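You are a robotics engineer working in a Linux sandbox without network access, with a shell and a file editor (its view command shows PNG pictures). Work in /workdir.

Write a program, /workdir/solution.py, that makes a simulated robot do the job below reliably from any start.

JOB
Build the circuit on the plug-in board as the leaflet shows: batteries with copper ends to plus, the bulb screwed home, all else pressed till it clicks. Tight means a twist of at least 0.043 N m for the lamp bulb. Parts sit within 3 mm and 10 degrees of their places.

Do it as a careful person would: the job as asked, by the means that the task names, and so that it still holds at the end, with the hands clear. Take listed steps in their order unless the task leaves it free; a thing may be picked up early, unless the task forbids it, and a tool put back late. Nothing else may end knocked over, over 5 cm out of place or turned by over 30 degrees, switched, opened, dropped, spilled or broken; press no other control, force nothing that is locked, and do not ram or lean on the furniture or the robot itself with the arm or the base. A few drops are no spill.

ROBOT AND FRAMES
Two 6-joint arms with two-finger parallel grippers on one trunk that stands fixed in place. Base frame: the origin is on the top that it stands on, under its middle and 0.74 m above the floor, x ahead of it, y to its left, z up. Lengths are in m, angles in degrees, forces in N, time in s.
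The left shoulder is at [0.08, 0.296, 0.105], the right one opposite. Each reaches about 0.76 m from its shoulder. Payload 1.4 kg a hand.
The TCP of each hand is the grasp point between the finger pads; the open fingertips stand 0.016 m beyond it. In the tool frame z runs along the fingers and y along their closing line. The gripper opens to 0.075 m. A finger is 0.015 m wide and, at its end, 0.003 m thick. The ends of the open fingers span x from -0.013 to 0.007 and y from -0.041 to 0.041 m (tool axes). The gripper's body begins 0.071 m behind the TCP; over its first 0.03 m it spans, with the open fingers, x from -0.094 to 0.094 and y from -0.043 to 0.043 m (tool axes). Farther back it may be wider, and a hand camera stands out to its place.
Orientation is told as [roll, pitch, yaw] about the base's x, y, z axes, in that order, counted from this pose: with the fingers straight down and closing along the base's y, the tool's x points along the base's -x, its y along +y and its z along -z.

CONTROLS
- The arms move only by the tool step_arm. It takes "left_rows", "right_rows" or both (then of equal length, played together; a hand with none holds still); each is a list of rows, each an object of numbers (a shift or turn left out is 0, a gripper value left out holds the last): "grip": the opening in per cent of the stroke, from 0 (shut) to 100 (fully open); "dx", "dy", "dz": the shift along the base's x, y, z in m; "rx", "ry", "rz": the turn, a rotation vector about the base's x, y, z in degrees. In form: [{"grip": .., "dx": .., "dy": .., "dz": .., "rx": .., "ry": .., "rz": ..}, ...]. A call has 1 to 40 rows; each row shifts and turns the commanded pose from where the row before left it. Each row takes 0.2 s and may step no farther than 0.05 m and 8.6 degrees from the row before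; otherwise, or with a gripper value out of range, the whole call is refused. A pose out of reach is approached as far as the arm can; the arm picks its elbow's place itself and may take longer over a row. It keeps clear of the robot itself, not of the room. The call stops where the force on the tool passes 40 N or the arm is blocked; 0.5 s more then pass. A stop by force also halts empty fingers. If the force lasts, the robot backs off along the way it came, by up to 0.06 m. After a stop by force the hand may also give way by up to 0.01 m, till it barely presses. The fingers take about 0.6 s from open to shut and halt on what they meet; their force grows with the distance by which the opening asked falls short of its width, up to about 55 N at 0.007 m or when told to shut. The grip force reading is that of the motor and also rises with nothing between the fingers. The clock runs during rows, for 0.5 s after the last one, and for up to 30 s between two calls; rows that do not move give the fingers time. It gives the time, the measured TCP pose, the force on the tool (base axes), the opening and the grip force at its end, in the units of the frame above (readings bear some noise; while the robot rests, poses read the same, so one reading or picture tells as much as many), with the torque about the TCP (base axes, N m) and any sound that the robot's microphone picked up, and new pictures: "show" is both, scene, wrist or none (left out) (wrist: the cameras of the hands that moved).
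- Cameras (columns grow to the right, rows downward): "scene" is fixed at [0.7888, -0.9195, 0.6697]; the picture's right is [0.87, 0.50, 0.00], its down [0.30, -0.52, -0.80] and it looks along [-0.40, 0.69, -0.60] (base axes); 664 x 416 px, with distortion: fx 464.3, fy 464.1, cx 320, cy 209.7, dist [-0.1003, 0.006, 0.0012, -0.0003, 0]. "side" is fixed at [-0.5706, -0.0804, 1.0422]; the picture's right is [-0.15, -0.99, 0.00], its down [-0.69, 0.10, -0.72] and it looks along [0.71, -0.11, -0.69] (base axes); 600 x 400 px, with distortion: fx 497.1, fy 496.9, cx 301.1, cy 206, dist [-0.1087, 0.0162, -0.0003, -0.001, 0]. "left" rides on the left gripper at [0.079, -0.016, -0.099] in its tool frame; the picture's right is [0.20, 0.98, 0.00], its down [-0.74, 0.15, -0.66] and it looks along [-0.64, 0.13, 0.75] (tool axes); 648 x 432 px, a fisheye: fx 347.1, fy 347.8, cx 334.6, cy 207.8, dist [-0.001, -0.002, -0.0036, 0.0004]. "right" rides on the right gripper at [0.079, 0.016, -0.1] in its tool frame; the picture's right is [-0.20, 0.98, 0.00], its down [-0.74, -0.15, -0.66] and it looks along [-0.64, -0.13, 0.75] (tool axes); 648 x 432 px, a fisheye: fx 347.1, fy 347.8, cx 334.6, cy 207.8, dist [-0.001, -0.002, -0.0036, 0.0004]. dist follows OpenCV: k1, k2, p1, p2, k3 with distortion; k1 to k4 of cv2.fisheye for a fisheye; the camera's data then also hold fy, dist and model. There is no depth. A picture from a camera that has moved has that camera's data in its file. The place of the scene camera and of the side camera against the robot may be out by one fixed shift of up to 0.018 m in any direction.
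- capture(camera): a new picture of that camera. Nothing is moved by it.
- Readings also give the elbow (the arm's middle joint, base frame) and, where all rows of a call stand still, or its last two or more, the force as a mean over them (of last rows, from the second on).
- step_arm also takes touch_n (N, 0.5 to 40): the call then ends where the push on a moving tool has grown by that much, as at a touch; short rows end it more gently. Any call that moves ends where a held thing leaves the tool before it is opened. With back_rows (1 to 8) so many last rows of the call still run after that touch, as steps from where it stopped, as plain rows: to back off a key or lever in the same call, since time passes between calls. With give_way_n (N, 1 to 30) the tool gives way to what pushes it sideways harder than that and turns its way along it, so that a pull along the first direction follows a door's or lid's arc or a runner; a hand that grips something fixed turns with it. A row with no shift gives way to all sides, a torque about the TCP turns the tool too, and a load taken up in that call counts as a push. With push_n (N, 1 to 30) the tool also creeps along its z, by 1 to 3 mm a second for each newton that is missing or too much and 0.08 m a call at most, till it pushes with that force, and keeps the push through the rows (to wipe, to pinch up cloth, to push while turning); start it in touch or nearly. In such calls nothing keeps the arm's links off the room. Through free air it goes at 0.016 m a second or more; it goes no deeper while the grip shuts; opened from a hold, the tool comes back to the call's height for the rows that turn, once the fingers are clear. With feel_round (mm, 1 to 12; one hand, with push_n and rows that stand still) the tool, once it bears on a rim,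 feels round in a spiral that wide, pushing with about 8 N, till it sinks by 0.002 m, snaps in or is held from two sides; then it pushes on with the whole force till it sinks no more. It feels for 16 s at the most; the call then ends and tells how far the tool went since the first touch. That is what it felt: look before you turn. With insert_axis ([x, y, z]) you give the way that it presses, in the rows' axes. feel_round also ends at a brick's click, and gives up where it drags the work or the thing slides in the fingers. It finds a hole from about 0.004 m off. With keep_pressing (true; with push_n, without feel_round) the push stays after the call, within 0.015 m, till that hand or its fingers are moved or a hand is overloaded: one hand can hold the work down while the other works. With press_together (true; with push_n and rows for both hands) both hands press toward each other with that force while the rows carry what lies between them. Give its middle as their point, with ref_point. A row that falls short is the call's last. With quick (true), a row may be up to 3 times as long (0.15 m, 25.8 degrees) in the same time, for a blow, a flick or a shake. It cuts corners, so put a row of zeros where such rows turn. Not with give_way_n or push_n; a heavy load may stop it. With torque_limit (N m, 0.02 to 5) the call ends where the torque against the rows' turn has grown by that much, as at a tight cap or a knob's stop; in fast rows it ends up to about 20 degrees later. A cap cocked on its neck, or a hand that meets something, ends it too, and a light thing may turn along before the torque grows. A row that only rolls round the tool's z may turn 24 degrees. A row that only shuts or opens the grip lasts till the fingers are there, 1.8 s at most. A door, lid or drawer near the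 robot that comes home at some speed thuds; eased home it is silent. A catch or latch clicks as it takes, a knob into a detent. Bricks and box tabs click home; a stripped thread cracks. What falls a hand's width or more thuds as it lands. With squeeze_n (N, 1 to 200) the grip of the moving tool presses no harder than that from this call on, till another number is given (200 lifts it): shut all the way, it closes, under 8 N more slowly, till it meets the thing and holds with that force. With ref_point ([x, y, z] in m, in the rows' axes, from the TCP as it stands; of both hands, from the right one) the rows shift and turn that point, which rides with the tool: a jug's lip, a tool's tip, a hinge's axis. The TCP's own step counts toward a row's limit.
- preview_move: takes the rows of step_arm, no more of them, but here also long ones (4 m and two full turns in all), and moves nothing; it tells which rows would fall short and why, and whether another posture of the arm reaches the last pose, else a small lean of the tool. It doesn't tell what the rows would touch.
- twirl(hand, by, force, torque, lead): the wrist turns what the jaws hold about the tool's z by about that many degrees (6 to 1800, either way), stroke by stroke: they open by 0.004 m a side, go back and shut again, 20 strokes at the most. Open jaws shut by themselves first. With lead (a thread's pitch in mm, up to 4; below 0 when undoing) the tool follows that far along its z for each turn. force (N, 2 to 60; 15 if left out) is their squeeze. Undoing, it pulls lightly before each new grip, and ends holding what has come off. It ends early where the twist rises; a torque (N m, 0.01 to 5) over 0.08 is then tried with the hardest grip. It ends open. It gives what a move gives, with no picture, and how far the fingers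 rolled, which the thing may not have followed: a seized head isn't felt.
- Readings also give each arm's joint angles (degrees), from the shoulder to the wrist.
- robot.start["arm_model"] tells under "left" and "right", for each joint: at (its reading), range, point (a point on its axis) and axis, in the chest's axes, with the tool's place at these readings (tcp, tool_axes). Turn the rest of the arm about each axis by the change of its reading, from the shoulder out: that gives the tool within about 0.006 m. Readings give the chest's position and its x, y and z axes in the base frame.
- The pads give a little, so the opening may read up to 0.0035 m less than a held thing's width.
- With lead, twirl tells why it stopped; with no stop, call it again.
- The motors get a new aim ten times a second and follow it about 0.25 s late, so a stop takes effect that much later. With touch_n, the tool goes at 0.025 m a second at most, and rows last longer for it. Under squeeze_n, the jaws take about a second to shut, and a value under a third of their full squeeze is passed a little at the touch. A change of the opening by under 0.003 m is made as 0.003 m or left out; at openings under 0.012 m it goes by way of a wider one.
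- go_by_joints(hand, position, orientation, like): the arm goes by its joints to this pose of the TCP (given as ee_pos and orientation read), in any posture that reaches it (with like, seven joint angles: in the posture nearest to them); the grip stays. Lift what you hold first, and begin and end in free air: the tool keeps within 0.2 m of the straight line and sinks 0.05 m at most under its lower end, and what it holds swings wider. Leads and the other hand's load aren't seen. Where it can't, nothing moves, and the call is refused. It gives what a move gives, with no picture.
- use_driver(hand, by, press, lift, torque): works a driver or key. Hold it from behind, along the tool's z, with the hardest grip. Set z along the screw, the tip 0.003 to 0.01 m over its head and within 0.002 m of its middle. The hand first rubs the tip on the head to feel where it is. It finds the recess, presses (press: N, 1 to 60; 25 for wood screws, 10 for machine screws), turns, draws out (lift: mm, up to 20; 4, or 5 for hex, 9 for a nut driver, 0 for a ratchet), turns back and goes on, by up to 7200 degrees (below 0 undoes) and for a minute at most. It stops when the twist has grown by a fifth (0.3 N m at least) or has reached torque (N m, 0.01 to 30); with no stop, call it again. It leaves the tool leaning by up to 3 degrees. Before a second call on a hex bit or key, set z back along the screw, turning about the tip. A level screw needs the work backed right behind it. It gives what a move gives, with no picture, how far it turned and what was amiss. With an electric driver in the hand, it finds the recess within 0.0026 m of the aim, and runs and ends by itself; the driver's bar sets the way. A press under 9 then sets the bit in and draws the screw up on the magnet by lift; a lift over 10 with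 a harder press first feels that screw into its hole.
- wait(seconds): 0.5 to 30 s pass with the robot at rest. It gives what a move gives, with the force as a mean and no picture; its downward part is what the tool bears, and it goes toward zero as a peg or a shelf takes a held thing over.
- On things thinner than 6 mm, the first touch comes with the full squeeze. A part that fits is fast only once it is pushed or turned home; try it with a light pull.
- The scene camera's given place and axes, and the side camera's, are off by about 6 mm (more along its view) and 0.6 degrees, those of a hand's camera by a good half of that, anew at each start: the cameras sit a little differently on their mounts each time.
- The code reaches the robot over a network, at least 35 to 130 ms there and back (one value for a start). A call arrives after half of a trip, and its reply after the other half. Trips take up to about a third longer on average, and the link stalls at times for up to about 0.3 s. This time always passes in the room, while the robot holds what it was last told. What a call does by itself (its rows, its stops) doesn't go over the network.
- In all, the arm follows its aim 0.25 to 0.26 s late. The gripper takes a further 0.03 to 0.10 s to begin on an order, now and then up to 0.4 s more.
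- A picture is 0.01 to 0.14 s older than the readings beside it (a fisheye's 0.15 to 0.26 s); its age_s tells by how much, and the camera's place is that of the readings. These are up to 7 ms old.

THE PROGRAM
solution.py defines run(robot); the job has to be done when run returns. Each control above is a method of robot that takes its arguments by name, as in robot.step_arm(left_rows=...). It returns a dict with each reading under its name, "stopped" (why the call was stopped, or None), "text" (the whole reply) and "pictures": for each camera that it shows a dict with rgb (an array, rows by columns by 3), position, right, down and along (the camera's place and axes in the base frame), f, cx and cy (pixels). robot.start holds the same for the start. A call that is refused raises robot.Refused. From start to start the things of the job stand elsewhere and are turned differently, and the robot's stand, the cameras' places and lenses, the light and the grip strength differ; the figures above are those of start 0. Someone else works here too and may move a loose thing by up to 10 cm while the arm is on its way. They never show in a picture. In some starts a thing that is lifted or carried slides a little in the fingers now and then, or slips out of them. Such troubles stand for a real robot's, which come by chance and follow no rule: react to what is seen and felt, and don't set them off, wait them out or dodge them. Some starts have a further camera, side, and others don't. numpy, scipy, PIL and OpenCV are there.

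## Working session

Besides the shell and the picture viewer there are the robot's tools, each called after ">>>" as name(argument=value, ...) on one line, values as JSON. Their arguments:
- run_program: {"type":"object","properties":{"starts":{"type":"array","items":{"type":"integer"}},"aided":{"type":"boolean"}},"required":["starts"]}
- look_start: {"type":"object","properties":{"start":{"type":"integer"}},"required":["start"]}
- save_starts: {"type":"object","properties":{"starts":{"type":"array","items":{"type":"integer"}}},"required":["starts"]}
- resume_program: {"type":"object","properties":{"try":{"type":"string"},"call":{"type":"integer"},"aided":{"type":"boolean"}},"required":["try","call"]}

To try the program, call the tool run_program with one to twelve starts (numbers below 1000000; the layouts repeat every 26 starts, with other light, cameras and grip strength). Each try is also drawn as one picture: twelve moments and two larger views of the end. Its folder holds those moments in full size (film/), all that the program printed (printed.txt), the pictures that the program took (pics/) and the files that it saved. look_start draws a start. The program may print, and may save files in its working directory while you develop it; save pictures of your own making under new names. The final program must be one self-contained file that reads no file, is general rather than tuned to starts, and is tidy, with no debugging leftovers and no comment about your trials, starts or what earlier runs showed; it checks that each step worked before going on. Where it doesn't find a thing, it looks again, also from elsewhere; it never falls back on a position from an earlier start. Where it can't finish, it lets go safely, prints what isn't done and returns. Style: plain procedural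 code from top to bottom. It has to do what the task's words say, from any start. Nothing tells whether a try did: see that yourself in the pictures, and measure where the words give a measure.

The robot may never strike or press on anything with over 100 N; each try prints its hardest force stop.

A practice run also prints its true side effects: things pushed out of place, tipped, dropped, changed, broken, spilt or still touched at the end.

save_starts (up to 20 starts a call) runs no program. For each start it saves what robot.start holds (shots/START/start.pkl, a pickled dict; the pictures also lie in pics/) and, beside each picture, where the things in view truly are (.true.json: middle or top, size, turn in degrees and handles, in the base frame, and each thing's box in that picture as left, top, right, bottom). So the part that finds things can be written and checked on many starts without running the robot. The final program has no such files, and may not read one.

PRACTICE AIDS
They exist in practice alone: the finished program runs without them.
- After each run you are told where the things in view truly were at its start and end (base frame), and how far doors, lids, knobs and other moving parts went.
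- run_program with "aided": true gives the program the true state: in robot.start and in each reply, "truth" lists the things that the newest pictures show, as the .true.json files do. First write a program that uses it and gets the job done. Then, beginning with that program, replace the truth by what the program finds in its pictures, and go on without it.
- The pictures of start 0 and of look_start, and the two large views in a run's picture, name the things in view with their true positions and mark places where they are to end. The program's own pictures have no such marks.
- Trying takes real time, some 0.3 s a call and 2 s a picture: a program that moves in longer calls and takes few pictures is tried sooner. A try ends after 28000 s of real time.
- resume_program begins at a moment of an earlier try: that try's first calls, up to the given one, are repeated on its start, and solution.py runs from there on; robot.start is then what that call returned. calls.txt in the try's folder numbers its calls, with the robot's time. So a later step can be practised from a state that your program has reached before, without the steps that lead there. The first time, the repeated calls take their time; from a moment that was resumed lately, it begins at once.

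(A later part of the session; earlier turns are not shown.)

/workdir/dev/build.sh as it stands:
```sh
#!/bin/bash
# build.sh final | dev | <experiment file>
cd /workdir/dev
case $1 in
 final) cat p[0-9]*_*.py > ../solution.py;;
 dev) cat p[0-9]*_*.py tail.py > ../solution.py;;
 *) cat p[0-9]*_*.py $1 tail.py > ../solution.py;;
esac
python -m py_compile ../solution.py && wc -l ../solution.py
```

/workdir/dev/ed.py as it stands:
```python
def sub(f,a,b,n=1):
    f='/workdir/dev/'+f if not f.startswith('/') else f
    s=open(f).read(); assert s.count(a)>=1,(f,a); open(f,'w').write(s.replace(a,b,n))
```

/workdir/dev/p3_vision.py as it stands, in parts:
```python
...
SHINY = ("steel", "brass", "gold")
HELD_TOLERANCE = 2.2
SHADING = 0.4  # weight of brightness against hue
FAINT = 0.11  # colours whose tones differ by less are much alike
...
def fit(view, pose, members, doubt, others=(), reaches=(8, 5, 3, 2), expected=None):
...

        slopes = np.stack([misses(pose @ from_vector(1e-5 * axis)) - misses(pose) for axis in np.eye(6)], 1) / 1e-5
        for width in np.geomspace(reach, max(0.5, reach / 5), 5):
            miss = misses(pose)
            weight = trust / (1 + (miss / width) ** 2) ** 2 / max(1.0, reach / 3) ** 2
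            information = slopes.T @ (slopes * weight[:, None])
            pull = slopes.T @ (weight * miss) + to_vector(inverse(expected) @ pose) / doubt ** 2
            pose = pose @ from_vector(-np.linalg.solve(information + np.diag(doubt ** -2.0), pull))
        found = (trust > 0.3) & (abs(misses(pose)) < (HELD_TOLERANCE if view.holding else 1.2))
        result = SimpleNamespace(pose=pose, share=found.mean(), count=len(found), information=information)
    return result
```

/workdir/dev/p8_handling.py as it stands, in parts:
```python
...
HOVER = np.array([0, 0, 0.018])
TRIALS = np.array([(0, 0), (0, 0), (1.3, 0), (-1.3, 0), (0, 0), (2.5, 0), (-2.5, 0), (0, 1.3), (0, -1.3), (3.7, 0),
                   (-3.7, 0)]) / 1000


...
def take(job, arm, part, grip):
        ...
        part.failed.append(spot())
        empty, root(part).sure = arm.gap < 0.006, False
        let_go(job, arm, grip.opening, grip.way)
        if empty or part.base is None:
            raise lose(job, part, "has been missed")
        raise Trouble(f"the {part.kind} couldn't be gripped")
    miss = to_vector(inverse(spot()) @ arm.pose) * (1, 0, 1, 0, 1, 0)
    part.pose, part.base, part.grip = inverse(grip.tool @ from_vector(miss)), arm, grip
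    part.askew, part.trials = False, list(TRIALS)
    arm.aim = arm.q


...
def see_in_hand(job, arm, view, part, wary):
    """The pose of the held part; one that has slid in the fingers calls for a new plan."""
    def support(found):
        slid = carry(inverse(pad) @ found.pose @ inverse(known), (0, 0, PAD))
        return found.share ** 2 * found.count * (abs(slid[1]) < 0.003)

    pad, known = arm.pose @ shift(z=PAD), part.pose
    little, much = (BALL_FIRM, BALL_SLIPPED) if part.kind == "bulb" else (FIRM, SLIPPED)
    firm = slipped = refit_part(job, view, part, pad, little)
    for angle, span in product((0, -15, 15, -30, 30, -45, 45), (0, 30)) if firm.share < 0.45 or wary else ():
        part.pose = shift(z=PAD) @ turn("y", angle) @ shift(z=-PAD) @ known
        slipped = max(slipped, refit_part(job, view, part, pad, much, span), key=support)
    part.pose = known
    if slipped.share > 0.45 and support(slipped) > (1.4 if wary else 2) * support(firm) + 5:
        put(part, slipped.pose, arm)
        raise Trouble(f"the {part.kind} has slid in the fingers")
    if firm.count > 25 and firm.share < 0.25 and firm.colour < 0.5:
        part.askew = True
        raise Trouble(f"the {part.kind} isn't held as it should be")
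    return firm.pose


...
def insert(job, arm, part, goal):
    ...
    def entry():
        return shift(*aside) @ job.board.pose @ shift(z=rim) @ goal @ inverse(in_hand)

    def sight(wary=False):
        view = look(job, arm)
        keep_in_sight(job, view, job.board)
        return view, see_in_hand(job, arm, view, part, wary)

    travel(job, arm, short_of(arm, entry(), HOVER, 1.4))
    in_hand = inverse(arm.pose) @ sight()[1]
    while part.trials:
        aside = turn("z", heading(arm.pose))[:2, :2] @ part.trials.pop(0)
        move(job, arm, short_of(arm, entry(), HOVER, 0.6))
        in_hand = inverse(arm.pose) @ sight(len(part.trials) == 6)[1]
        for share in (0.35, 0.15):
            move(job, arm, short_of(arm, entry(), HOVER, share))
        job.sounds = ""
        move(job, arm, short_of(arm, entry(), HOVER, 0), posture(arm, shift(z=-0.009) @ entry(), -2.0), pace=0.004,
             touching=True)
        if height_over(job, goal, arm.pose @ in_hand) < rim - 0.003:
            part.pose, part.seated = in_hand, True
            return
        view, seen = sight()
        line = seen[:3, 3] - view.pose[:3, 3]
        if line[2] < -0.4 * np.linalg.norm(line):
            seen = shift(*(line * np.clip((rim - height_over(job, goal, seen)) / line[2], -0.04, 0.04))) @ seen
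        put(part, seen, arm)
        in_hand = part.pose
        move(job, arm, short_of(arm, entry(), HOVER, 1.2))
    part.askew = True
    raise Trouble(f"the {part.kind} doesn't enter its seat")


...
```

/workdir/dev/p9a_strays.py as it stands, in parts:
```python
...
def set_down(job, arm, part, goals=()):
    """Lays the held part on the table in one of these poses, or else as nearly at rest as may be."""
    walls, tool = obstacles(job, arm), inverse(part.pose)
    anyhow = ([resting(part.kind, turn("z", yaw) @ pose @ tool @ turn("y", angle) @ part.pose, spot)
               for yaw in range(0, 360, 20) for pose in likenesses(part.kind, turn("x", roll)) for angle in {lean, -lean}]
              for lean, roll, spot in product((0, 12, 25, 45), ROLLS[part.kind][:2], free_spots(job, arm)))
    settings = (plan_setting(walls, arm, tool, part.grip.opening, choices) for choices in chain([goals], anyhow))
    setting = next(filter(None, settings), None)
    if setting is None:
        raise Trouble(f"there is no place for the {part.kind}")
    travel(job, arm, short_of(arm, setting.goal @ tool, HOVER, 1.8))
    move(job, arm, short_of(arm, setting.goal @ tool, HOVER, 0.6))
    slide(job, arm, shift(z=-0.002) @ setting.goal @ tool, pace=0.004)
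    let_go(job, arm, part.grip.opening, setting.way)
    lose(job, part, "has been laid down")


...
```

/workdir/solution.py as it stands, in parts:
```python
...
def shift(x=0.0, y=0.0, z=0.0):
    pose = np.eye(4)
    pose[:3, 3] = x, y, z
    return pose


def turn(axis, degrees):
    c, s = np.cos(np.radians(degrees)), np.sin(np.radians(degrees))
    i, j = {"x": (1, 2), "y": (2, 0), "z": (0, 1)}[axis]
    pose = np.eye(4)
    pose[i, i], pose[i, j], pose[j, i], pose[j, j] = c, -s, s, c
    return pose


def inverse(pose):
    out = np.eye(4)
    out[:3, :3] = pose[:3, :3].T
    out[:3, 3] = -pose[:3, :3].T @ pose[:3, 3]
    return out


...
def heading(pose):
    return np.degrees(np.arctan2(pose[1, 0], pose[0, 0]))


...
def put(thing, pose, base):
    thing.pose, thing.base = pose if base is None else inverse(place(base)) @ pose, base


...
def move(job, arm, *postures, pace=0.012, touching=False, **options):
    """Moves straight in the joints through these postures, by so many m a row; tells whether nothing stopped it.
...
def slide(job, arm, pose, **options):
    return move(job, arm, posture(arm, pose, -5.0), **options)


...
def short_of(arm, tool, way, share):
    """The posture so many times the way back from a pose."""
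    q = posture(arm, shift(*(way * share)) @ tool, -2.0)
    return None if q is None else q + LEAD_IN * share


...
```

```bash
cd /workdir/dev; cat p9b_*.py p9c_*.py; cat tail.py wraps.py
```

```text
# ---------------------------------------------------------------- making room for the hand

def can_slide(job, arm, holder, goal):
    """Tells whether a holder can be pushed straight to a pose without meeting anything or leaving the table."""
    walls, rim = obstacles(job, arm, family(job, holder)), corners_of(holder.kind, np.eye(4)) * (1, 1, 0) + (0, 0, 0.01)
    rim = np.linspace(rim[:, None], rim[None], 12).reshape(-1, 3)
    rooms_left = [distances(walls, carry(nudged(holder.pose, share * difference(holder.pose, goal)), rim)).min()
                  for share in np.linspace(0, 1, 17)]
    return (min(rooms_left[1:]) > min(rooms_left[0] - 0.001, 0.012) and on_table(job, goal[None, :3, 3])[0] > -0.07
            and np.linalg.norm((goal[:3, 3] - arm_foot(arm.hand))[:2]) > 0.2)


def handle(job, arm, holder, goal):
    """The grip and the block by which a holder is best dragged to a pose; None if there's none."""
    plans = [(grip, block) for block in family(job, holder)[1:]
             if (grip := plan_grip(job, arm, block, [goal @ block.pose]))]
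    return min(plans, key=lambda plan: plan[0].cost, default=None)


def drag(job, arm, holder, goal):
    """Drags a holder over the table to a pose, aiming past it by as much as the soft arm trails."""
    plan = handle(job, arm, holder, goal)
    if plan is None:
        raise Trouble(f"the {holder.kind} can't be dragged")
    grip, block = plan
    take(job, arm, block, grip)
    tool, aim = inverse(holder.pose) @ arm.pose, arm.pose
    try:
        for _ in range(4):
            way = difference(arm.pose, goal @ tool) * (1, 1, 0, 0, 0, 1)
            postures = [posture(arm, nudged(aim, share * way), -2.0) for share in np.linspace(0.2, 1, 5)]
            if np.linalg.norm(way[:2]) < 0.004 or apart(aim, arm.pose)[0] > 0.05 or postures[-1] is None:
                break
            move(job, arm, *postures, touching=True)
            aim = nudged(aim, way)
        slide(job, arm, arm.pose)
    finally:
        holder.pose, holder.sure = level(arm.pose @ inverse(tool)), False
        block.pose, block.base = block.origin
        let_go(job, arm, grip.opening, grip.way)
    inspect(job, arm, holder)


def put_back(job, arm, holder):
    distance, angle = apart(holder.pose, holder.due)
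    if distance > 0.02 or angle > 15:
        drag(job, arm, holder, holder.due)
    else:
        holder.due = None


def make_room(job, arm, parts):
    """Drags aside a holder whose blocks would be in the hand's way at these parts; tells whether it did."""
    def berth_with(holder, pose):
        start, holder.pose = holder.pose, pose
        plans = [plan_grip(job, arm, part) for part in parts]
        holder.pose = start
        return min(min(grip.berth, BERTH) if grip else 0.0 for grip in plans)

    for holder in [thing for thing in job.things if thing.kind in ("large holder", "small holder")]:
        wanted = berth_with(holder, shift(z=-1)) - 0.0015
        if wanted < berth_with(holder, holder.pose) + 0.003:
            continue
        for distance, direction in product((0.035, 0.07, 0.1, 0.13, 0.16), range(0, 360, 15)):
            goal = shift(*carry(turn("z", direction), (distance, 0, 0))) @ holder.pose
            plan = can_slide(job, arm, holder, goal) and handle(job, arm, holder, goal)
            if plan and plan[0].cost < 50 and berth_with(holder, goal) > wanted:
                holder.due = holder.pose if holder.due is None else holder.due
                drag(job, arm, holder, goal)
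                return True
    return False


# ---------------------------------------------------------------- the job

# The leaflet's steps, each with the part's place on the board and its height over the board's top when home (mm).
STEPS = [("battery", -12, 69, 11.4), ("battery", -74, 69, 11.4), ("switch", 68, 69, 0), ("lamp", 48, 23, 0),
         ("link", -48, 23, 0), ("link", 48, -23, 0), ("motor", -48, -23, 0), ("buzzer", 48, -69, 0), ("link", -48, -69, 0),
         ("bulb", 48, 23, 21), ("propeller", -48, -23, 47)]


def fetch(job, arm, kind, seat):
    """Takes a part of this kind, a seated or stray one before those in the holders; None if other work came first."""
    for thing in job.things:
        if thing.due is not None and kind != "battery":
            return put_back(job, arm, thing)
    parts = [thing for thing in job.things if thing.kind == kind and not thing.home]
    parts = [part for part in parts if part.seated] or [part for part in parts if part.base is None] or parts
    if not parts:
        raise Trouble(f"there is no {kind}")
    for stand in [root(part) for part in parts]:
        if not stand.sure and stand.kind in SEATS:
            inspect(job, arm, stand)
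    goals = likenesses(kind, job.board.pose @ seat)
    grip, part = best_plan(job, arm, parts, goals)
    if kind == "battery" and cramped(kind, grip):
        grip, part = best_plan(job, arm, parts)
        if cramped(kind, grip) and make_room(job, arm, parts):
            return None
    if grip is None:
        return turn_over(job, arm, part, goals)
    take(job, arm, part, grip)
    if not part.seated:
        lift(job, arm)
    return part


def advance(job, arm, kind, seat):
    """Takes a part as far toward its seat as one grip allows; gives the part if it is home."""
    part = held(job, arm)[0] if held(job, arm) else fetch(job, arm, kind, seat)
    if part is None:
        return None
    regripped = part.seated
    if not part.seated:
        if not job.board.sure:
            inspect(job, arm, job.board)
        goals = likenesses(kind, job.board.pose @ seat)
        setting = plan_setting(obstacles(job, arm), arm, inverse(part.pose), part.grip.opening, goals)
        if cramped(kind, setting) or part.askew:
            return set_down(job, arm, part)
        part.grip.way = setting.way
        insert(job, arm, part, inverse(job.board.pose) @ setting.goal)
    if kind == "bulb":
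        part.home = screw_home(job, arm, part, seat)
    elif slant(arm.pose) < 14 or regripped:
        part.home = press_home(job, arm, part, seat)
        part.presses += 1
    else:
        slide(job, arm, arm.pose)
    leave_in_seat(job, arm, part, seat)
    watch(job, arm, part)
    part.home |= part.presses > 4 and height_over(job, seat, place(part)) < 0.0012
    return part if part.home else None


def install(job, arm, kind, seat):
    """Gets a part home, whatever happens on the way."""
    job.sounds, troubles = "", []
    for _ in range(20):
        try:
            while job.lost:
                find_part(job, arm, job.lost[0], seat)
                job.lost.pop(0)
            if part := advance(job, arm, kind, seat):
                return part
        except (Trouble, job.robot.Refused) as trouble:
            troubles.append(str(trouble))
            if troubles.count(str(trouble)) > 4:
                raise
            print(f"{trouble}; trying again")
    raise Trouble(f"the {kind} doesn't go home")


def has_come_loose(job, view, part, seat):
    """Tells whether a picture shows that a part isn't home any more."""
    found = refit_part(job, view, part, shift(*place(part)[:3, 3]), SEATED)
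    if absent(job, view, part, found):
        lose(job, part, "is gone")
    elif found.count > 60 and found.share > 0.6 and height_over(job, seat, found.pose) > 0.003:
        put(part, found.pose, job.board)
        part.home = False
    return not part.home


def withdraw(job, arm):
    """Lays down what the hand still holds, and takes the hand clear of everything."""
    for part in held(job, arm):
        if not part.seated:
            with suppress(Trouble, job.robot.Refused):
                set_down(job, arm, part)
    for part in held(job, arm):
        with suppress(Trouble, job.robot.Refused):
            if not part.seated:
                play(job, arm, [{"dz": -0.01}] * 30, touch_n=8)
            let_go(job, arm, part.grip.opening, part.grip.way)
    try:
        travel(job, arm, raised_posture(arm))
    except (Trouble, job.robot.Refused):
        move(job, arm, arm.q - (0, 12, 0, 0, 0, 0))


def run(robot):
    job, done = new_job(robot), {}
    seats = [shift(x / 1000, y / 1000, (BOARD_TOP + z) / 1000) for _, x, y, z in STEPS]
    try:
        arm = survey(job)
        for _ in range(2):
            for step, (kind, *_) in enumerate(STEPS):
                if step not in done:
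                    done[step] = install(job, arm, kind, seats[step])
            view = inspect(job, arm, job.board)
            done = {step: part for step, part in done.items() if not has_come_loose(job, view, part, seats[step])}
            if len(done) == len(STEPS):
                break
    except (Trouble, robot.Refused) as trouble:
        print(f"Giving up: {trouble}.")
    for arm in job.arms.values():
        withdraw(job, arm)
    undone = [f"{kind} at ({x}, {y}) mm" for step, (kind, x, y, _) in enumerate(STEPS) if step not in done]
    print("Not done: " + ", ".join(undone) + "." if undone else "The circuit is built.")


# ======== dev tail
import pickle as _pk, time as _tm, traceback as _tb
np.set_printoptions(precision=2, suppress=True, linewidth=170)
_U = np.array([1e3, 1e3, 1e3, 57.3, 57.3, 57.3])
LOG = []; JOB = []
def _snap():
    if not JOB: return None
    j = JOB[0]
    return dict(things=[(t.kind, place(t), None if t.base is None else getattr(t.base, 'kind', 'tool')) for t in j.things], errors={h: a.errors.copy() for h, a in j.arms.items()}, mount={h: a.mount for h, a in j.arms.items()}, cameras=dict(j.cameras))
def note(*a):
    s = ' '.join(str(np.round(x, 2)) if isinstance(x, (float, np.floating, np.ndarray)) else str(x) for x in a)
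    open('notes.txt', 'a').write('%d t%.0f %s\n' % (len(LOG), JOB[0].reading['time_s'] if JOB else 0, s))
class _Proxy:
    def __init__(s, r): s.r = r; s.start = r.start; s.Refused = r.Refused
    def __getattr__(s, n):
        def f(**kw):
            import sys
            st = []; fr = sys._getframe(1)
            while fr and len(st) < 7: st.append(fr.f_code.co_name); fr = fr.f_back
            sn = _snap(); r = getattr(s.r, n)(**kw); r2 = dict(r)
            if r.get('pictures'): r2['pictures'] = {c: dict(p, rgb=cv2.imencode('.png', p['rgb'])[1]) for c, p in r['pictures'].items()}
            LOG.append((n, '<'.join(st), kw, r2, sn))
            ex = {k: v for k, v in r.items() if not k.startswith(('left_', 'right_', 'chest', 'right joints', 'left joints')) and k not in ('text', 'pictures', 'truth', 'time_s') and not k.startswith('stopped in') and v}
            if ex: note('   !', '<'.join(st[:4]), ex)
            return r
        return f
def _wrap(name, show):
    g = globals()
    if name not in g: return
    f = g[name]
    def w(*a, **k):
        try: r = f(*a, **k)
        except Trouble as e: note(name, 'Trouble:', e); raise
        s = show(r, *a, **k)
        if s is not None: note(name, *s)
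        return r
    g[name] = w
def checkpoint(job, name):
    d = dict(vars(job)); d.pop('robot'); d['reading'] = {k: v for k, v in d['reading'].items() if k != 'pictures'}
    _pk.dump(d, open('cp_%s.pkl' % name, 'wb')); note('checkpoint', name)
def restore(robot, path):
    job = SimpleNamespace(robot=robot, **_pk.load(open(glob_one(path), 'rb'))); JOB[:] = [job]
    if 'left_ee_pos' in robot.start: take_reading(job, robot.start)
    job.sounds = ''
    for a in job.arms.values(): a.aim = a.q
    return job
def glob_one(p):
    import glob; return sorted(glob.glob('/workdir/runs/' + p))[-1]
_new_job = new_job
def new_job(robot): JOB[:] = [_new_job(robot)]; return JOB[0]
exec(open('/workdir/dev/wraps.py').read())
_run = run
def run(robot):
    t0 = _tm.time(); c0 = _tm.process_time()
    try: _run(_Proxy(robot))
    except Exception:
        print(_tb.format_exc()[-900:])
        if JOB: checkpoint(JOB[0], 'fail')
    finally:
        LOG.append(('end', '', {}, {}, _snap()))
        _pk.dump(LOG, open('log.pkl', 'wb')); _pk.dump({k: v for k, v in robot.start.items() if k != 'pictures'}, open('start.pkl', 'wb'))
        if JOB: _pk.dump({h: (a.sightings, a.errors, a.mount) for h, a in JOB[0].arms.items()}, open('cal.pkl', 'wb'))
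        print('calls', len(LOG), 'pics', sum(l[0] == 'capture' for l in LOG), 'real %.0f cpu %.0f' % (_tm.time() - t0, _tm.process_time() - c0))
def _f(r): return ('None',) if r is None else (r.pose[:3,3]*1e3, heading(r.pose), 'share', r.share, r.count, 'col', r.colour)
def _pre(name, show):
    g = globals(); f = g[name]
    def w(*a, **k):
        ctx = show(*a, **k)
        try: r = f(*a, **k)
        except Trouble as e: note(name, 'Trouble:', e); raise
        s = ctx(r)
        if s is not None: note(name, *s)
        return r
    g[name] = w
def _ob(job, seat, pose):
    d = difference(job.board.pose @ seat, pose); R = job.board.pose[:3, :3].T
    return np.r_[R @ d[:3], R @ d[3:]] * _U
_wrap('detect', lambda r, view, members, *a, **k: ([n for n in SHAPES if SHAPES[n] is members[0][1]][0], 'wrist' if view.fisheye else 'fixed', *_f(r)))
_wrap('learn', lambda r, job, arm, view, thing, found: (thing.kind, *_f(found), arm.errors[:6]))
_pre('follow', lambda job, view, thing: (lambda r, b=thing.pose: (thing.kind, 'None') if r is None else (thing.kind, to_vector(inverse(b) @ r.pose) * _U, r.share, r.count, r.colour, 'z', r.pose[2, 3] * 1e3)))
_pre('refit_part', lambda job, view, part, frame, doubt, span=0: (lambda r, b=place(part): None if span or doubt is ASTRAY or doubt is SLIPPED or doubt is BALL_SLIPPED else (part.kind, 'F' if doubt is FIRM or doubt is BALL_FIRM else 'S' if doubt is SLIPPED else '', np.r_[frame[:3,:3].T @ difference(b, r.pose)[:3], frame[:3,:3].T @ difference(b, r.pose)[3:]] * _U, r.share, r.count, r.colour)))
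_wrap('plan_grip', lambda r, job, arm, part, *a: None if r is None or __import__('sys')._getframe(3).f_code.co_name not in ('best_plan', 'handle') else (part.kind, 'slant', slant(place(part) @ r.tool), 'berth', r.berth * 1e3, 'cost', r.cost, 'w', r.width * 1e3, 'way', r.way * 1e3))
_pre('take', lambda job, arm, part, grip: (lambda r: (part.kind, 'gap', arm.gap * 1e3, 'miss', to_vector(inverse(grip.tool) @ inverse(part.pose)) * _U)))
_pre('insert', lambda job, arm, part, goal: (lambda r: (part.kind, 'slant', slant(arm.pose), _ob(job, goal, place(part)), 'F', np.array(job.reading[arm.hand + '_force']))))
_pre('press_home', lambda job, arm, part, seat: (lambda r, b=arm.pose: (part.kind, r, _ob(job, seat, place(part))[:3], 'turn', difference(b, arm.pose)[3:] * 57.3, 'F', np.array(job.reading[arm.hand + '_force']))))
_pre('screw_home', lambda job, arm, part, seat: (lambda r: (r,)))
def _mv(job, arm, *p, **k):
    import sys
    who = sys._getframe(2).f_code.co_name
    def after(r):
        if who in ('press_home',) or who == 'insert' and k.get('touching'):
            return (who, 'z', arm.pose[2, 3] * 1e3, 'sl', slant(arm.pose), 'n', len(p), 'F', np.array(job.reading[arm.hand + '_force']), 'T', np.array(job.reading[arm.hand + '_ft_torque']))
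    return after
_pre('move', _mv)
def _inst(job, arm, kind, seat):
    job.step = getattr(job, 'step', -1) + 1; checkpoint(job, 'step%d' % job.step); job.step += 0
    return lambda r: (kind, 'DONE' if r else 'FAILED')
_pre('install', _inst)
_pre('advance', lambda *a: lambda r: (bool(r),))
_wrap('has_come_loose', lambda r, job, view, part, seat: (part.kind, r))
_pre('twist', lambda job, arm, bulb, leg: (lambda r, h=(inverse(job.board.pose) @ place(bulb))[2, 3] - .043: ('h', h * 1e3, leg, r, 'Tz', job.reading[arm.hand + '_ft_torque'][2])))
_wrap('patches', lambda r, job, arm, view, kind, near: (kind, 'wrist' if view.fisheye else 'fixed', len(r), *[np.round(p * 1e3) for p in r[:4]]))
_wrap('identify', lambda r, job, arm, part, spot, seat: (part.kind, r, place(part)[:3, 3] * 1e3, 'tilt', np.degrees(np.arccos(np.clip(place(part)[2, 2], -1, 1))), getattr(part.base, 'kind', None)))
_wrap('set_down', lambda r, job, arm, part, *a: (part.kind, place(part)[:3, 3] * 1e3))
_pre('drag', lambda job, arm, holder, goal: (lambda r, b=holder.pose: (holder.kind, 'wanted', difference(b, goal) * _U, 'off', difference(goal, holder.pose) * _U)))
_wrap('absent', lambda r, job, view, part, found: (part.kind, r, see_through(view, [(place(part), SHAPES[part.kind])], scene(job, [part]))) if r else None)
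```

```bash
cd /workdir/dev; cat t90.py | head -60; ls /tmp/hand.pkl; cat nn.sh; for d in ../runs/041_*; do echo -n "$d: "; awk '/ move insert/{n++} / insert [a-z]+ slant/{printf "%s:%d ", $4, n; n=0}' $d/notes.txt; echo; done
```

```text
from dv import *
D=pickle.load(open('/tmp/slide0.pkl','rb'))+pickle.load(open('/tmp/slide1.pkl','rb'))
def tips(k): return np.array([[.015,0,-.012],[-.015,0,-.012]]) if k in BLOCKS else np.array([[.024,0,0],[-.024,0,0]])*(k=='battery')
for name,rule in (('now',lambda f,s,S,F:f[0]<.45 and S>2*F+5),('1.4',lambda f,s,S,F:S>1.4*F+5),('1.25',lambda f,s,S,F:S>1.25*F+5),('1.15',lambda f,s,S,F:S>1.15*F+5),('always',lambda f,s,S,F:S>F)):
    print(name)
    for kinds in (BLOCKS,('battery',),('bulb',),('propeller',)):
        E=[];A=[]
        for r in D:
            if r['kind'] not in kinds: continue
            e=[];a=[]
            for f,c in r['cases']:
                sup=lambda x:x[0]**2*x[1]*(abs(x[4])<.003); s=max(c,key=sup); al=s[0]>.45 and rule(f,s,sup(s),f[0]**2*f[1]); got=s[3] if al else f[3]
                e.append(np.linalg.norm((carry(got,tips(r['kind']))-carry(r['good'],tips(r['kind'])))*(1,1,.5),axis=1).max()); a.append(al)
            E.append(e);A.append(a)
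        E=np.array(E);A=np.array(A); print('  ',kinds[0],len(E),'alarm',np.round(A.mean(0),2),'within 2mm',np.round((E<.002).mean(0),2),'within 3.5',np.round((E<.0035).mean(0),2))
/tmp/hand.pkl
#!/bin/bash
# nn.sh run [from pattern]
cd /workdir/runs/$1* ; sed -n "/${2:-.}/,\$p" notes.txt | sed "s/the force on the tool changed by as much as was asked; the commanded pose now lies on the row's line, as far along as the tool got/TOUCH/g; s/  */ /g; s/\[ /[/g" | cut -c1-${3:-190}
../runs/041_start468: battery:1 battery:4 switch:1 lamp:1 link:1 link:1 motor:3 buzzer:1 link:2 bulb:1 propeller:1 
../runs/041_start474: battery:3 battery:2 switch:1 lamp:4 link:1 link:2 motor:1 buzzer:1 link:2 bulb:1 propeller:1 
../runs/041_start475: battery:1 battery:1 switch:1 lamp:1 link:1 link:8 motor:1 buzzer:1 link:2 bulb:1 propeller:1 
../runs/041_start477: battery:4 battery:1 switch:1 lamp:1 link:1 link:1 motor:1 buzzer:2 link:1 bulb:1 propeller:1 
../runs/041_start484: battery:1 battery:1 switch:1 lamp:1 link:1 link:1 motor:1 buzzer:2 link:1 bulb:2 propeller:3 
../runs/041_start485: battery:2 battery:1 switch:1 lamp:8 link:1 link:2 motor:1 buzzer:1 link:1 bulb:1 propeller:1 
../runs/041_start486: battery:1 battery:1 switch:1 lamp:1 link:1 link:1 motor:1 buzzer:2 link:2 bulb:1 propeller:1 
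../runs/041_start488: battery:1 battery:1 switch:1 lamp:1 link:1 link:8 motor:1 buzzer:2 link:2 bulb:1 propeller:1 
```

```bash
cd /workdir/dev; for d in ../runs/041_* ../runs/038_start44[35] ../runs/038_start45[35]; do [ -f $d/notes.txt ] || continue; awk -v s=${d##*start} '/ move insert/{n++} / insert (switch|lamp|link|motor|buzzer) slant/{ if(n>1){$1="";$2="";$3=""; print s, n, $0}; n=0} / insert (battery|bulb|propeller) slant/{n=0}' $d/notes.txt; done | sed 's/  */ /g; s/\[ /[/g' | cut -c1-130; echo; ./nn.sh 041_start475 . 150 | awk '/checkpoint step5/{p=1} /checkpoint step6/{p=0} p' | grep -v "^.* !" | head -90
```

```text
468 3 motor slant 12.09 [1.94 0.16 2.11 -0.13 0.13 0.07] F [-0.4 -0.3 -0.1]
468 2 link slant 30.23 [-1.3 -0.8 2.81 -0.11 0.06 -0.16] F [-0.1 0.6 0.7]
474 4 lamp slant 4.63 [1.38 0.46 3.94 0.24 -0.01 0.01] F [1.4 -0.5 0.2]
474 2 link slant 9.97 [0.61 0.13 1.84 -0.17 0.17 0.28] F [-2.3 -0.6 0.8]
474 2 link slant 20.1 [0.64 0.2 4.54 0.13 0.05 0.16] F [0.8 0.8 0.9]
475 8 link slant 0.42 [0.4 -1.49 2.67 0.22 -0.03 0.22] F [1.1 0. 1. ]
475 2 link slant 9.68 [0.31 -0.63 3.84 0.19 0.22 -0.01] F [0. 0. 0.]
477 2 buzzer slant 0.15 [-0.1 -0.41 3.66 0.09 -0.01 -0.11] F [-0.6 0. 0.7]
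484 2 buzzer slant 15.14 [0.61 -0.48 3.38 0.2 -0.01 0.05] F [-0.2 -0.4 1.2]
485 8 lamp slant 5.38 [0.18 -1.22 4.7 0.23 0.03 0.09] F [0.2 1.1 0. ]
485 2 link slant 5.41 [-0.14 -0.14 4.39 -0.02 -0.18 0.04] F [-0.8 0.4 1. ]
486 2 buzzer slant 0.66 [0.3 -0.36 3.45 -0.23 0.35 0.09] F [0.6 0.8 0.2]
486 2 link slant 15.46 [-0.23 -0.19 3.47 0.44 0.01 -0.01] F [0.8 -0.1 0. ]
488 8 link slant 5.19 [0.59 -0.61 3.76 0.05 0.03 -0.06] F [0.8 -0.7 -0.2]
488 2 buzzer slant 0.44 [-0.24 0.06 3.5 -0.12 -0.27 0.2 ] F [-0.5 0. 0.5]
488 2 link slant 20.06 [-0.42 -0.84 3.67 0.09 -0.21 -0.17] F [0.2 0.1 0.6]
443 4 switch slant 4.36 [0.15 -0.7 1.89 -0.02 0.51 0.11] F [2. 0.3 0.7]
443 5 link slant 9.66 [0.41 -0.81 2.39 -0.25 0.11 0.18] F [0. 0. 0.2]
443 2 motor slant 0.43 [0.3 -0.41 4.42 0.04 -0.21 0.13] F [-0.1 0. 0.2]
443 2 buzzer slant 0.37 [0.51 -0.24 4.62 -0.19 -0.12 0.12] F [0.4 0.3 0.4]
453 4 switch slant 9.48 [0.77 0.18 3.08 -0.02 0.41 0.04] F [0.9 1. 0.9]
453 4 link slant 14.89 [0.38 0.14 4.29 -0.01 0.14 0.03] F [0. -0.1 0.8]
453 4 link slant 24.8 [0.39 -0.33 1.88 -0.16 0.21 0.02] F [-0.6 0. -0.4]
455 3 link slant 0.68 [0.01 -0.94 2.5 0.21 0.08 0.1 ] F [0. 0.5 0. ]

190 t303 checkpoint step5
193 t310 follow small holder [0.16 -0.65 0.25 -0.05 -0.23 -0.12] 0.8 583 0.94 z 0.32
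193 t310 refit_part link [-0.67 1.11 -1.9 0.04 0.08 0.27] 0.83 164 0.92
195 t311 follow small holder [-0.07 -0.35 -0.1 0.07 -0.01 -0.03] 0.81 579 0.92 z 0.21
195 t311 refit_part link [-0.6 1.06 -1.65 0.13 0.16 0.19] 0.82 183 0.86
197 t314 take link gap 21.3 miss [-1.29 0. 0.35 0. 0.21 0. ]
200 t322 follow board [0.2 0.04 -0.26 -0.14 -0.08 -0.13] 0.84 1116 0.86 z 0.0
200 t322 refit_part link F [0.63 -0.43 0.13 0. -0.01 -0.03] 0.88 152 0.49
202 t324 follow board [-0.13 -0.27 0.23 0.05 0.01 -0.01] 0.84 1187 0.86 z 0.23
202 t324 refit_part link F [0.56 -0.43 0.07 0. -0.01 -0.03] 0.86 153 0.49
205 t328 move insert z 52.2 sl 0.73 n 2 F [1.6 1.1 5.7] T [-0.11 0.02 -0.05]
206 t328 follow board [0.02 -0.39 -0.4 0. -0.09 0.02] 0.82 1257 0.86 z -0.17
206 t328 refit_part link F [-0.23 -0.42 0.08 -0. -0.01 -0.02] 0.75 149 0.5
209 t331 follow board [-1.19 0.95 0.38 -0.03 0.06 0.23] 0.84 1184 0.87 z 0.22
209 t331 refit_part link F [0.55 -0.02 0.12 0. -0.01 -0.03] 0.86 152 0.47
212 t335 move insert z 52.32 sl 0.87 n 2 F [2. -0.5 6.2] T [-0.02 0.12 0.03]
213 t335 follow board [0.27 -0.42 -0.38 0.04 -0.07 0.03] 0.81 1256 0.85 z -0.16
213 t335 refit_part link F [0.25 -0.03 0.21 0. -0.01 -0.03] 0.75 152 0.49
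216 t338 follow board [0.15 -0.02 0.52 -0. 0.11 -0.1 ] 0.84 1182 0.88 z 0.35
216 t338 refit_part link F [0.24 -0.03 0.05 0. -0.01 -0.03] 0.86 151 0.49
219 t342 move insert z 52.11 sl 0.53 n 2 F [3.9 -0.3 7.5] T [-0.14 0.05 -0.02]
220 t342 follow board [0.57 -0.05 -0.59 0.1 -0.09 -0.04] 0.83 1257 0.84 z -0.24
220 t342 refit_part link F [-0.09 -0.02 0.05 0. -0.01 -0.03] 0.78 149 0.49
223 t344 follow board [0.2 0.34 0.49 0.03 -0.03 -0.02] 0.83 1183 0.87 z 0.26
223 t344 refit_part link F [0.07 -0.11 0.63 0. 0. -0.03] 0.79 154 0.48
226 t348 move insert z 52.19 sl 0.8 n 2 F [3.4 -0.8 6.6] T [0.03 0.14 0.01]
227 t348 follow board [-0.48 -0.23 -0.31 -0.1 0.05 0.03] 0.82 1258 0.84 z -0.06
227 t348 refit_part link F [0.09 -0.04 0.22 0. -0.01 -0.03] 0.8 152 0.51
230 t351 follow board [-0.42 0.38 0.57 -0.05 0.06 0.11] 0.83 1185 0.84 z 0.51
230 t351 refit_part link F [0.06 0. -0.05 0.01 -0.01 -0.03] 0.87 153 0.5
233 t356 move insert z 51.95 sl 0.59 n 2 F [-2.5 1.4 6. ] T [-0.12 0. -0.06]
234 t356 follow board [0.8 -0.97 -0.77 0.12 0.06 -0.15] 0.82 1256 0.84 z -0.26
234 t356 refit_part link F [-0.14 0.02 -0.01 0. -0.01 -0.02] 0.78 150 0.5
237 t359 follow board [-0.9 0.92 0.67 -0.1 -0.1 0.13] 0.84 1182 0.86 z 0.41
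237 t359 refit_part link F [0.2 -0. -0.1 0. -0.02 -0.03] 0.86 151 0.48
240 t363 move insert z 52.02 sl 0.78 n 2 F [0.7 0. 7.3] T [-0.16 0.01 -0.03]
241 t363 follow board [0.51 -0.7 -0.72 0.06 0.02 -0.05] 0.83 1259 0.85 z -0.31
241 t363 refit_part link F [-0.08 -0.01 0.05 0. -0.01 -0.02] 0.77 148 0.5
244 t366 follow board [0.62 0.11 0.68 -0.11 -0.09 -0.16] 0.83 1193 0.86 z 0.37
244 t366 refit_part link F [0.2 -0.03 0.06 0. -0.01 -0.03] 0.86 152 0.48
247 t370 move insert z 51.95 sl 0.24 n 2 F [3.9 -0.7 7.1] T [-0.14 0.04 0.02]
248 t370 follow board [-1.14 0.55 -0.63 0.06 0.07 0.15] 0.82 1245 0.86 z -0.26
248 t370 refit_part link F [0.05 -0.12 0.57 0. -0. -0.03] 0.74 150 0.48
251 t373 follow board [0.22 0.12 0.7 0.01 -0.05 0.01] 0.83 1187 0.86 z 0.43
251 t373 refit_part link F [-0.17 0.03 -0.16 0. -0.01 -0.03] 0.84 153 0.49
254 t377 move insert z 43.18 sl 0.42 n 2 F [1.1 0. 1. ] T [-0.03 0.05 -0.05]
254 t377 insert link slant 0.42 [0.4 -1.49 2.67 0.22 -0.03 0.22] F [1.1 0. 1. ]
255 t378 move press_home z 39.8 sl 0.29 n 1 F [0.1 0.9 14.7] T [-0.05 0.1 -0.08]
256 t379 move press_home z 38.03 sl 0.31 n 1 F [0.7 0.8 22. ] T [-0.15 0.13 -0.01]
257 t380 press_home link True [-0.12 -0.93 0.38] turn [0.22 -0.07 0.29] F [2.1 0.3 3.7]
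260 t383 follow board [0.66 -0.73 -0.16 0.01 0.07 -0.08] 0.83 1333 0.86 z 0.28
260 t383 refit_part link [0.23 -0.41 -0.99 0.11 -0.01 0.64] 0.82 175 0.96
260 t383 advance True
260 t383 install link DONE
```

```bash
cd /workdir/dev; cat dv.py | head -50; for d in ../runs/041_* ../runs/038_start44[35] ../runs/038_start45[35] ../runs/034_start4[12]* ../runs/033_*; do [ -f $d/notes.txt ] || continue; echo -n "${d##*start}: "; grep -E " insert (switch|lamp|link|motor|buzzer) slant" $d/notes.txt | sed 's/  */ /g; s/\[ /[/g; s/\[//g' | awk '{printf "(%5.1f %5.1f) ", $7, $8}'; echo; done
```

```text
# dev helpers on top of the parts
import glob,pickle,time
for f in sorted(glob.glob('/workdir/dev/p[0-9]*_*.py')): exec(compile(open(f).read(),f,'exec'))
from v import grid,lab,up,log as runlog
np.set_printoptions(precision=4,suppress=True,linewidth=170)
U=np.array([1e3,1e3,1e3,57.3,57.3,57.3])
def rpose(r,h):
    T=shift(*r[h+'_ee_pos']); T[:3,:3]=Rotation.from_euler('xyz',r[h+'_orientation'],degrees=True).as_matrix(); return T@FINGERS_DOWN
X0=np.array([2.1405,0.4502,-0.0379,0.1803,3.5667,-4.8143,0.0009,0.0006,-0.0023,0.0003,0.0041,0.0034])
def views(n,X=X0,h='right'):
    out=[]; last=None
    for nm,t,k,r in runlog(n):
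        if nm!='capture' and h+'_ee_pos' in r: last=r
        if h in r.get('pictures',{}):
            p=r['pictures'][h]; T=rpose(last,h); M=inverse(T)@given_pose(p)@from_vector(X[6:]); q=joint_angles(h,T)
            Tt=tool_pose(h,q+X[:6]); g=last[h+'_finger_gap']; v=make_view(p,Tt@M,hand_shapes(Tt,g)); v.tool=Tt;v.tag=t;v.q=q;v.M=M;v.gap=g; out.append(v)
    return out
def draw(v,group,others=(),at=None,r=None,size=450,edges=False):
    b=outline(v,group,others,spacing=2.)
    if at is None: lo,hi=(b.pixels.min(0),b.pixels.max(0)) if len(b.pixels) else (np.zeros(2),v.size); c=(lo+hi)/2; w=(hi-lo).max()/2+12
    else: c=project(v,at); w=r/np.linalg.norm(at-v.pose[:3,3])*v.focal[0]
    s=size/2/w; A=np.array([[s,0,size/2-s*c[0]],[0,s,size/2-s*c[1]]]); im=cv2.warpAffine(np.ascontiguousarray(v.rgb[:,:,::-1]).astype('u1'),A,(size,size),flags=cv2.INTER_CUBIC)
    for u in b.pixels: cv2.circle(im,tuple(np.int32((A@[*u,1])*16)),14,(255,0,255),-1,cv2.LINE_AA,4)
    return lab(im,getattr(v,'tag',''))
I4=np.eye(4)
def cost(v,T,shape,doubt,others=(),reaches=(3,2)):
    r=fit(v,T,[(I4,shape)],doubt,others,reaches); b=outline(v,[(r.pose,shape)],others,spacing=1.5)
    if len(b.points)<5: return 0,0,r.pose
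    o,s=find_edges(v,b,2.5); w=np.clip((s-.15)/.3,0,1); return (w*np.minimum(o*o,2.)+(1-w)*2).sum(),len(o),r.pose
def tune(make,P,vs,T,doubt,others=(),steps=(1,.5,.25),first=(10,6,3,2)):
    P=dict(P); Ts=[fit(v,T,[(I4,make(**P))],doubt,others,first).pose for v in vs]
    def tot(P):
        sh=make(**P); o=[cost(v,t,sh,doubt,others) for v,t in zip(vs,Ts)]; return sum(a[0] for a in o)/sum(a[1] for a in o),[a[2] for a in o]
    best,Ts=tot(P)
    for st in steps:
        for k in P:
            for sg in (1,-1):
                moved=False
                while True:
                    Q=dict(P);Q[k]+=sg*st; c,t=tot(Q)
                    if c<best-1e-4: best,P,moved=c,Q,True; tn=t
                    else: break
                if moved: Ts=tn; break
    print('%.3f'%best,P); print(np.round([to_vector(inverse(T)@t)*U for t in Ts],1)); return P,Ts
def rlog(name):
    L=pickle.load(open(glob.glob(f'/workdir/runs/{name}*/log.pkl')[0] if '/' not in name else name,'rb')); return L
def rviews(name):
    """index -> view as the program believed it"""
    L=rlog(name); out={}; G={}; last=pickle.load(open(glob.glob(f'/workdir/runs/{name}*/start.pkl')[0],'rb'))
    for i,(n,st,kw,r,sn) in enumerate(L):
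468: ( -0.3  -0.6) (  0.8   0.1) ( -0.9  -0.2) (  1.1  -0.6) (  1.9   0.2) (  0.8   0.2) ( -1.3  -0.8) 
474: (  0.5   0.3) (  1.4   0.5) ( -0.0  -0.6) (  0.6   0.1) ( -0.4   0.3) (  0.1  -0.3) (  0.6   0.2) 
475: (  0.0  -0.7) ( -0.1  -0.2) (  0.6  -0.5) (  0.4  -1.5) (  0.1  -0.6) (  1.1  -0.1) (  0.3  -0.6) 
477: ( -0.1  -0.1) ( -0.3   0.5) (  0.3   0.0) (  0.3  -0.1) (  0.1   0.2) ( -0.1  -0.4) (  0.7  -0.5) 
484: (  0.7   0.0) ( -0.1   0.2) ( -0.1   0.0) ( -0.2   0.6) ( -0.5  -0.3) (  0.6  -0.5) ( -0.5  -0.2) 
485: (  0.8  -0.4) (  0.2  -1.2) (  1.1   0.9) ( -0.1  -0.1) ( -0.5   0.1) ( -0.3   0.1) (  0.5  -0.1) 
486: ( -0.0  -0.1) (  0.1   0.2) ( -0.1  -0.1) (  0.5  -0.6) (  0.8  -0.2) (  0.3  -0.4) ( -0.2  -0.2) 
488: ( -0.3  -0.1) (  0.0   0.2) ( -0.7  -0.2) (  0.6  -0.6) ( -0.8  -0.4) ( -0.2   0.1) ( -0.4  -0.8) 
443: (  0.1  -0.7) ( -0.1   0.5) ( -0.3  -0.7) (  0.4  -0.8) (  0.3  -0.4) (  0.5  -0.2) ( -0.9  -0.3) 
453: (  0.8   0.2) (  0.6   0.0) ( -0.1  -0.3) (  0.4   0.1) (  0.5   0.2) (  0.5   0.1) (  0.4  -0.3) 
455: (  0.2  -0.5) ( -0.1  -0.0) ( -0.4  -0.1) ( -0.7  -0.5) (  0.2  -0.2) ( -0.8  -0.1) (  0.0  -0.9) 
418: (  0.1   0.0) (  0.0   0.8) ( -0.2  -0.5) (  0.3  -0.5) (  0.4   0.1) (  1.1  -0.1) (  2.0  -0.1) 
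419: ( -0.4  -0.1) (  0.3  -0.0) (  0.5  -0.4) (  0.3  -0.6) (  0.4  -0.3) ( -0.3  -0.3) ( -0.5  -0.2) 
421: ( -0.1   0.5) ( -0.3  -0.5) ( -0.2  -0.0) (  0.8  -0.8) ( -1.1   0.6) (  0.2  -0.2) (  0.4  -0.2) 
357: (  0.0  -0.3) (  0.7  -0.2) (  0.4   0.0) (  0.7  -0.4) (  0.1  -0.6) (  0.2   0.2) (  0.8  -0.3) 
362: (  1.1  -0.1) (  1.0  -0.6) ( -0.3  -0.1) (  0.9  -0.5) (  0.3  -0.1) (  0.5  -0.5) ( -1.5   0.1) 
368: (  0.5  -0.4) (  0.4  -0.1) (  0.6  -0.9) (  0.0  -0.7) ( -0.3   0.4) (  1.0  -0.3) ( -0.1   0.2) 
386: (  0.3  -0.8) (  0.3  -0.1) (  0.4   0.2) ( -0.2   0.3) (  0.6  -0.3) ( -0.3  -0.1) ( -0.1  -0.0) 
```

```bash
cd /workdir/dev; cat ed.py; python - <<'E'
from ed import sub
sub('p8_handling.py','''TRIALS = np.array([(0, 0), (0, 0), (1.3, 0), (-1.3, 0), (0, 0), (2.5, 0), (-2.5, 0), (0, 1.3), (0, -1.3), (3.7, 0),
                   (-3.7, 0)]) / 1000
''','''# A part that doesn't enter is aimed aside by these steps in turn; before one of them its hold is checked warily.
OFFSETS = np.array([(0, 0), (0, 0), (1.3, 0), (-1.3, 0), (0, 0), (0, 1.2), (0, -1.2), (2.5, 0), (-2.5, 0),
                    (1.3, 1.2), (-1.3, 1.2), (1.3, -1.2), (-1.3, -1.2), (3.7, 0), (-3.7, 0)]) / 1000
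WARY_OFFSET = 4
''')
sub('p8_handling.py','part.askew, part.trials = False, list(TRIALS)','part.askew, part.misses = False, 0')
sub('p8_handling.py','''        put(part, slipped.pose, arm)
''','''        put(part, slipped.pose, arm)
        part.askew, part.misses = part.kind == "battery", 0
''')
sub('p8_handling.py','''    while part.trials:
        aside = turn("z", heading(arm.pose))[:2, :2] @ part.trials.pop(0)
        move(job, arm, short_of(arm, entry(), HOVER, 0.6))
        in_hand = inverse(arm.pose) @ sight(len(part.trials) == 6)[1]
''','''    while part.misses < len(OFFSETS):
        aside = turn("z", heading(arm.pose))[:2, :2] @ OFFSETS[part.misses]
        move(job, arm, short_of(arm, entry(), HOVER, 0.6))
        in_hand = inverse(arm.pose) @ sight(part.misses == WARY_OFFSET)[1]
''')
sub('p8_handling.py','''            return
        view, seen = sight()
''','''            return
        part.misses += 1
        view, seen = sight()
''')
sub('p9a_strays.py','''    slide(job, arm, shift(z=-0.002) @ setting.goal @ tool, pace=0.004)
''','''    slide(job, arm, shift(z=-0.006) @ setting.goal @ tool, pace=0.004, touching=True)
    slide(job, arm, arm.pose)
''')
sub('p3_vision.py','HELD_TOLERANCE = 2.2\n','TOLERANCE, HELD_TOLERANCE = 1.2, 2.2  # pixels within which an edge counts as found; more for what is in the fingers\n')
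sub('p3_vision.py','(HELD_TOLERANCE if view.holding else 1.2)','(HELD_TOLERANCE if view.holding else TOLERANCE)')
E
./build.sh final; python -m pyflakes ../solution.py 2>&1 | head; awk 'length>120{print FILENAME":"FNR": "length}' p[0-9]*_*.py; python - <<'E'
import re,ast
s=open('/workdir/solution.py').read(); t=ast.parse(s)
names=[n.name for n in t.body if isinstance(n,(ast.FunctionDef,ast.ClassDef))]
for n in t.body:
    if isinstance(n,ast.Assign):
        for x in ast.walk(n.targets[0]):
            if isinstance(x,ast.Name): names.append(x.id)
    if isinstance(n,(ast.Import,ast.ImportFrom)): names+= [(a.asname or a.name) for a in n.names]
used=[x.id for x in ast.walk(t) if isinstance(x,ast.Name) and isinstance(x.ctx,ast.Load)]
print('unused',[n for n in names if n not in used])
# unused args / locals
for f in ast.walk(t):
    if isinstance(f,ast.FunctionDef):
        loads={x.id for x in ast.walk(f) if isinstance(x,ast.Name) and isinstance(x.ctx,ast.Load)}
        st={x.id for x in ast.walk(f) if isinstance(x,ast.Name) and isinstance(x.ctx,ast.Store)}|{a.arg for a in f.args.args}
        u=[n for n in st-loads if n!='_']
        if u: print(f.name,u)
at_s={x.attr for x in ast.walk(t) if isinstance(x,ast.Attribute) and isinstance(x.ctx,ast.Store)}|{k.arg for c in ast.walk(t) if isinstance(c,ast.Call) and getattr(c.func,'id','')=='SimpleNamespace' for k in c.keywords}
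at_l={x.attr for x in ast.walk(t) if isinstance(x,ast.Attribute) and isinstance(x.ctx,ast.Load)}
print('attrs unused',at_s-at_l)
print('no doc',[n.name for n in t.body if isinstance(n,ast.FunctionDef) and not ast.get_docstring(n) and n.end_lineno-n.lineno>5])
E
```

```text
def sub(f,a,b,n=1):
    f='/workdir/dev/'+f if not f.startswith('/') else f
    s=open(f).read(); assert s.count(a)>=1,(f,a); open(f,'w').write(s.replace(a,b,n))
1920 ../solution.py
python3.13: No module named pyflakes
p2_shapes.py:27: 126
p2_shapes.py:91: 121
p2_shapes.py:113: 121
p3_vision.py:38: 123
p4_finding.py:118: 128
p5_moving.py:8: 123
p5_moving.py:134: 126
p5_moving.py:137: 125
p6_looking.py:72: 124
p6_looking.py:182: 129
p6_looking.py:296: 121
p7_gripping.py:31: 121
p7_gripping.py:86: 121
p8_handling.py:94: 122
p8_handling.py:100: 124
p8_handling.py:106: 123
p8_handling.py:207: 124
p8_handling.py:238: 121
p9a_strays.py:6: 121
p9a_strays.py:30: 123
p9a_strays.py:122: 122
p9c_job.py:7: 123
unused ['run']
attrs unused set()
no doc ['board_shape', 'make_view', 'take_reading', 'new_job', 'views_from', 'find_part', 'run']
```

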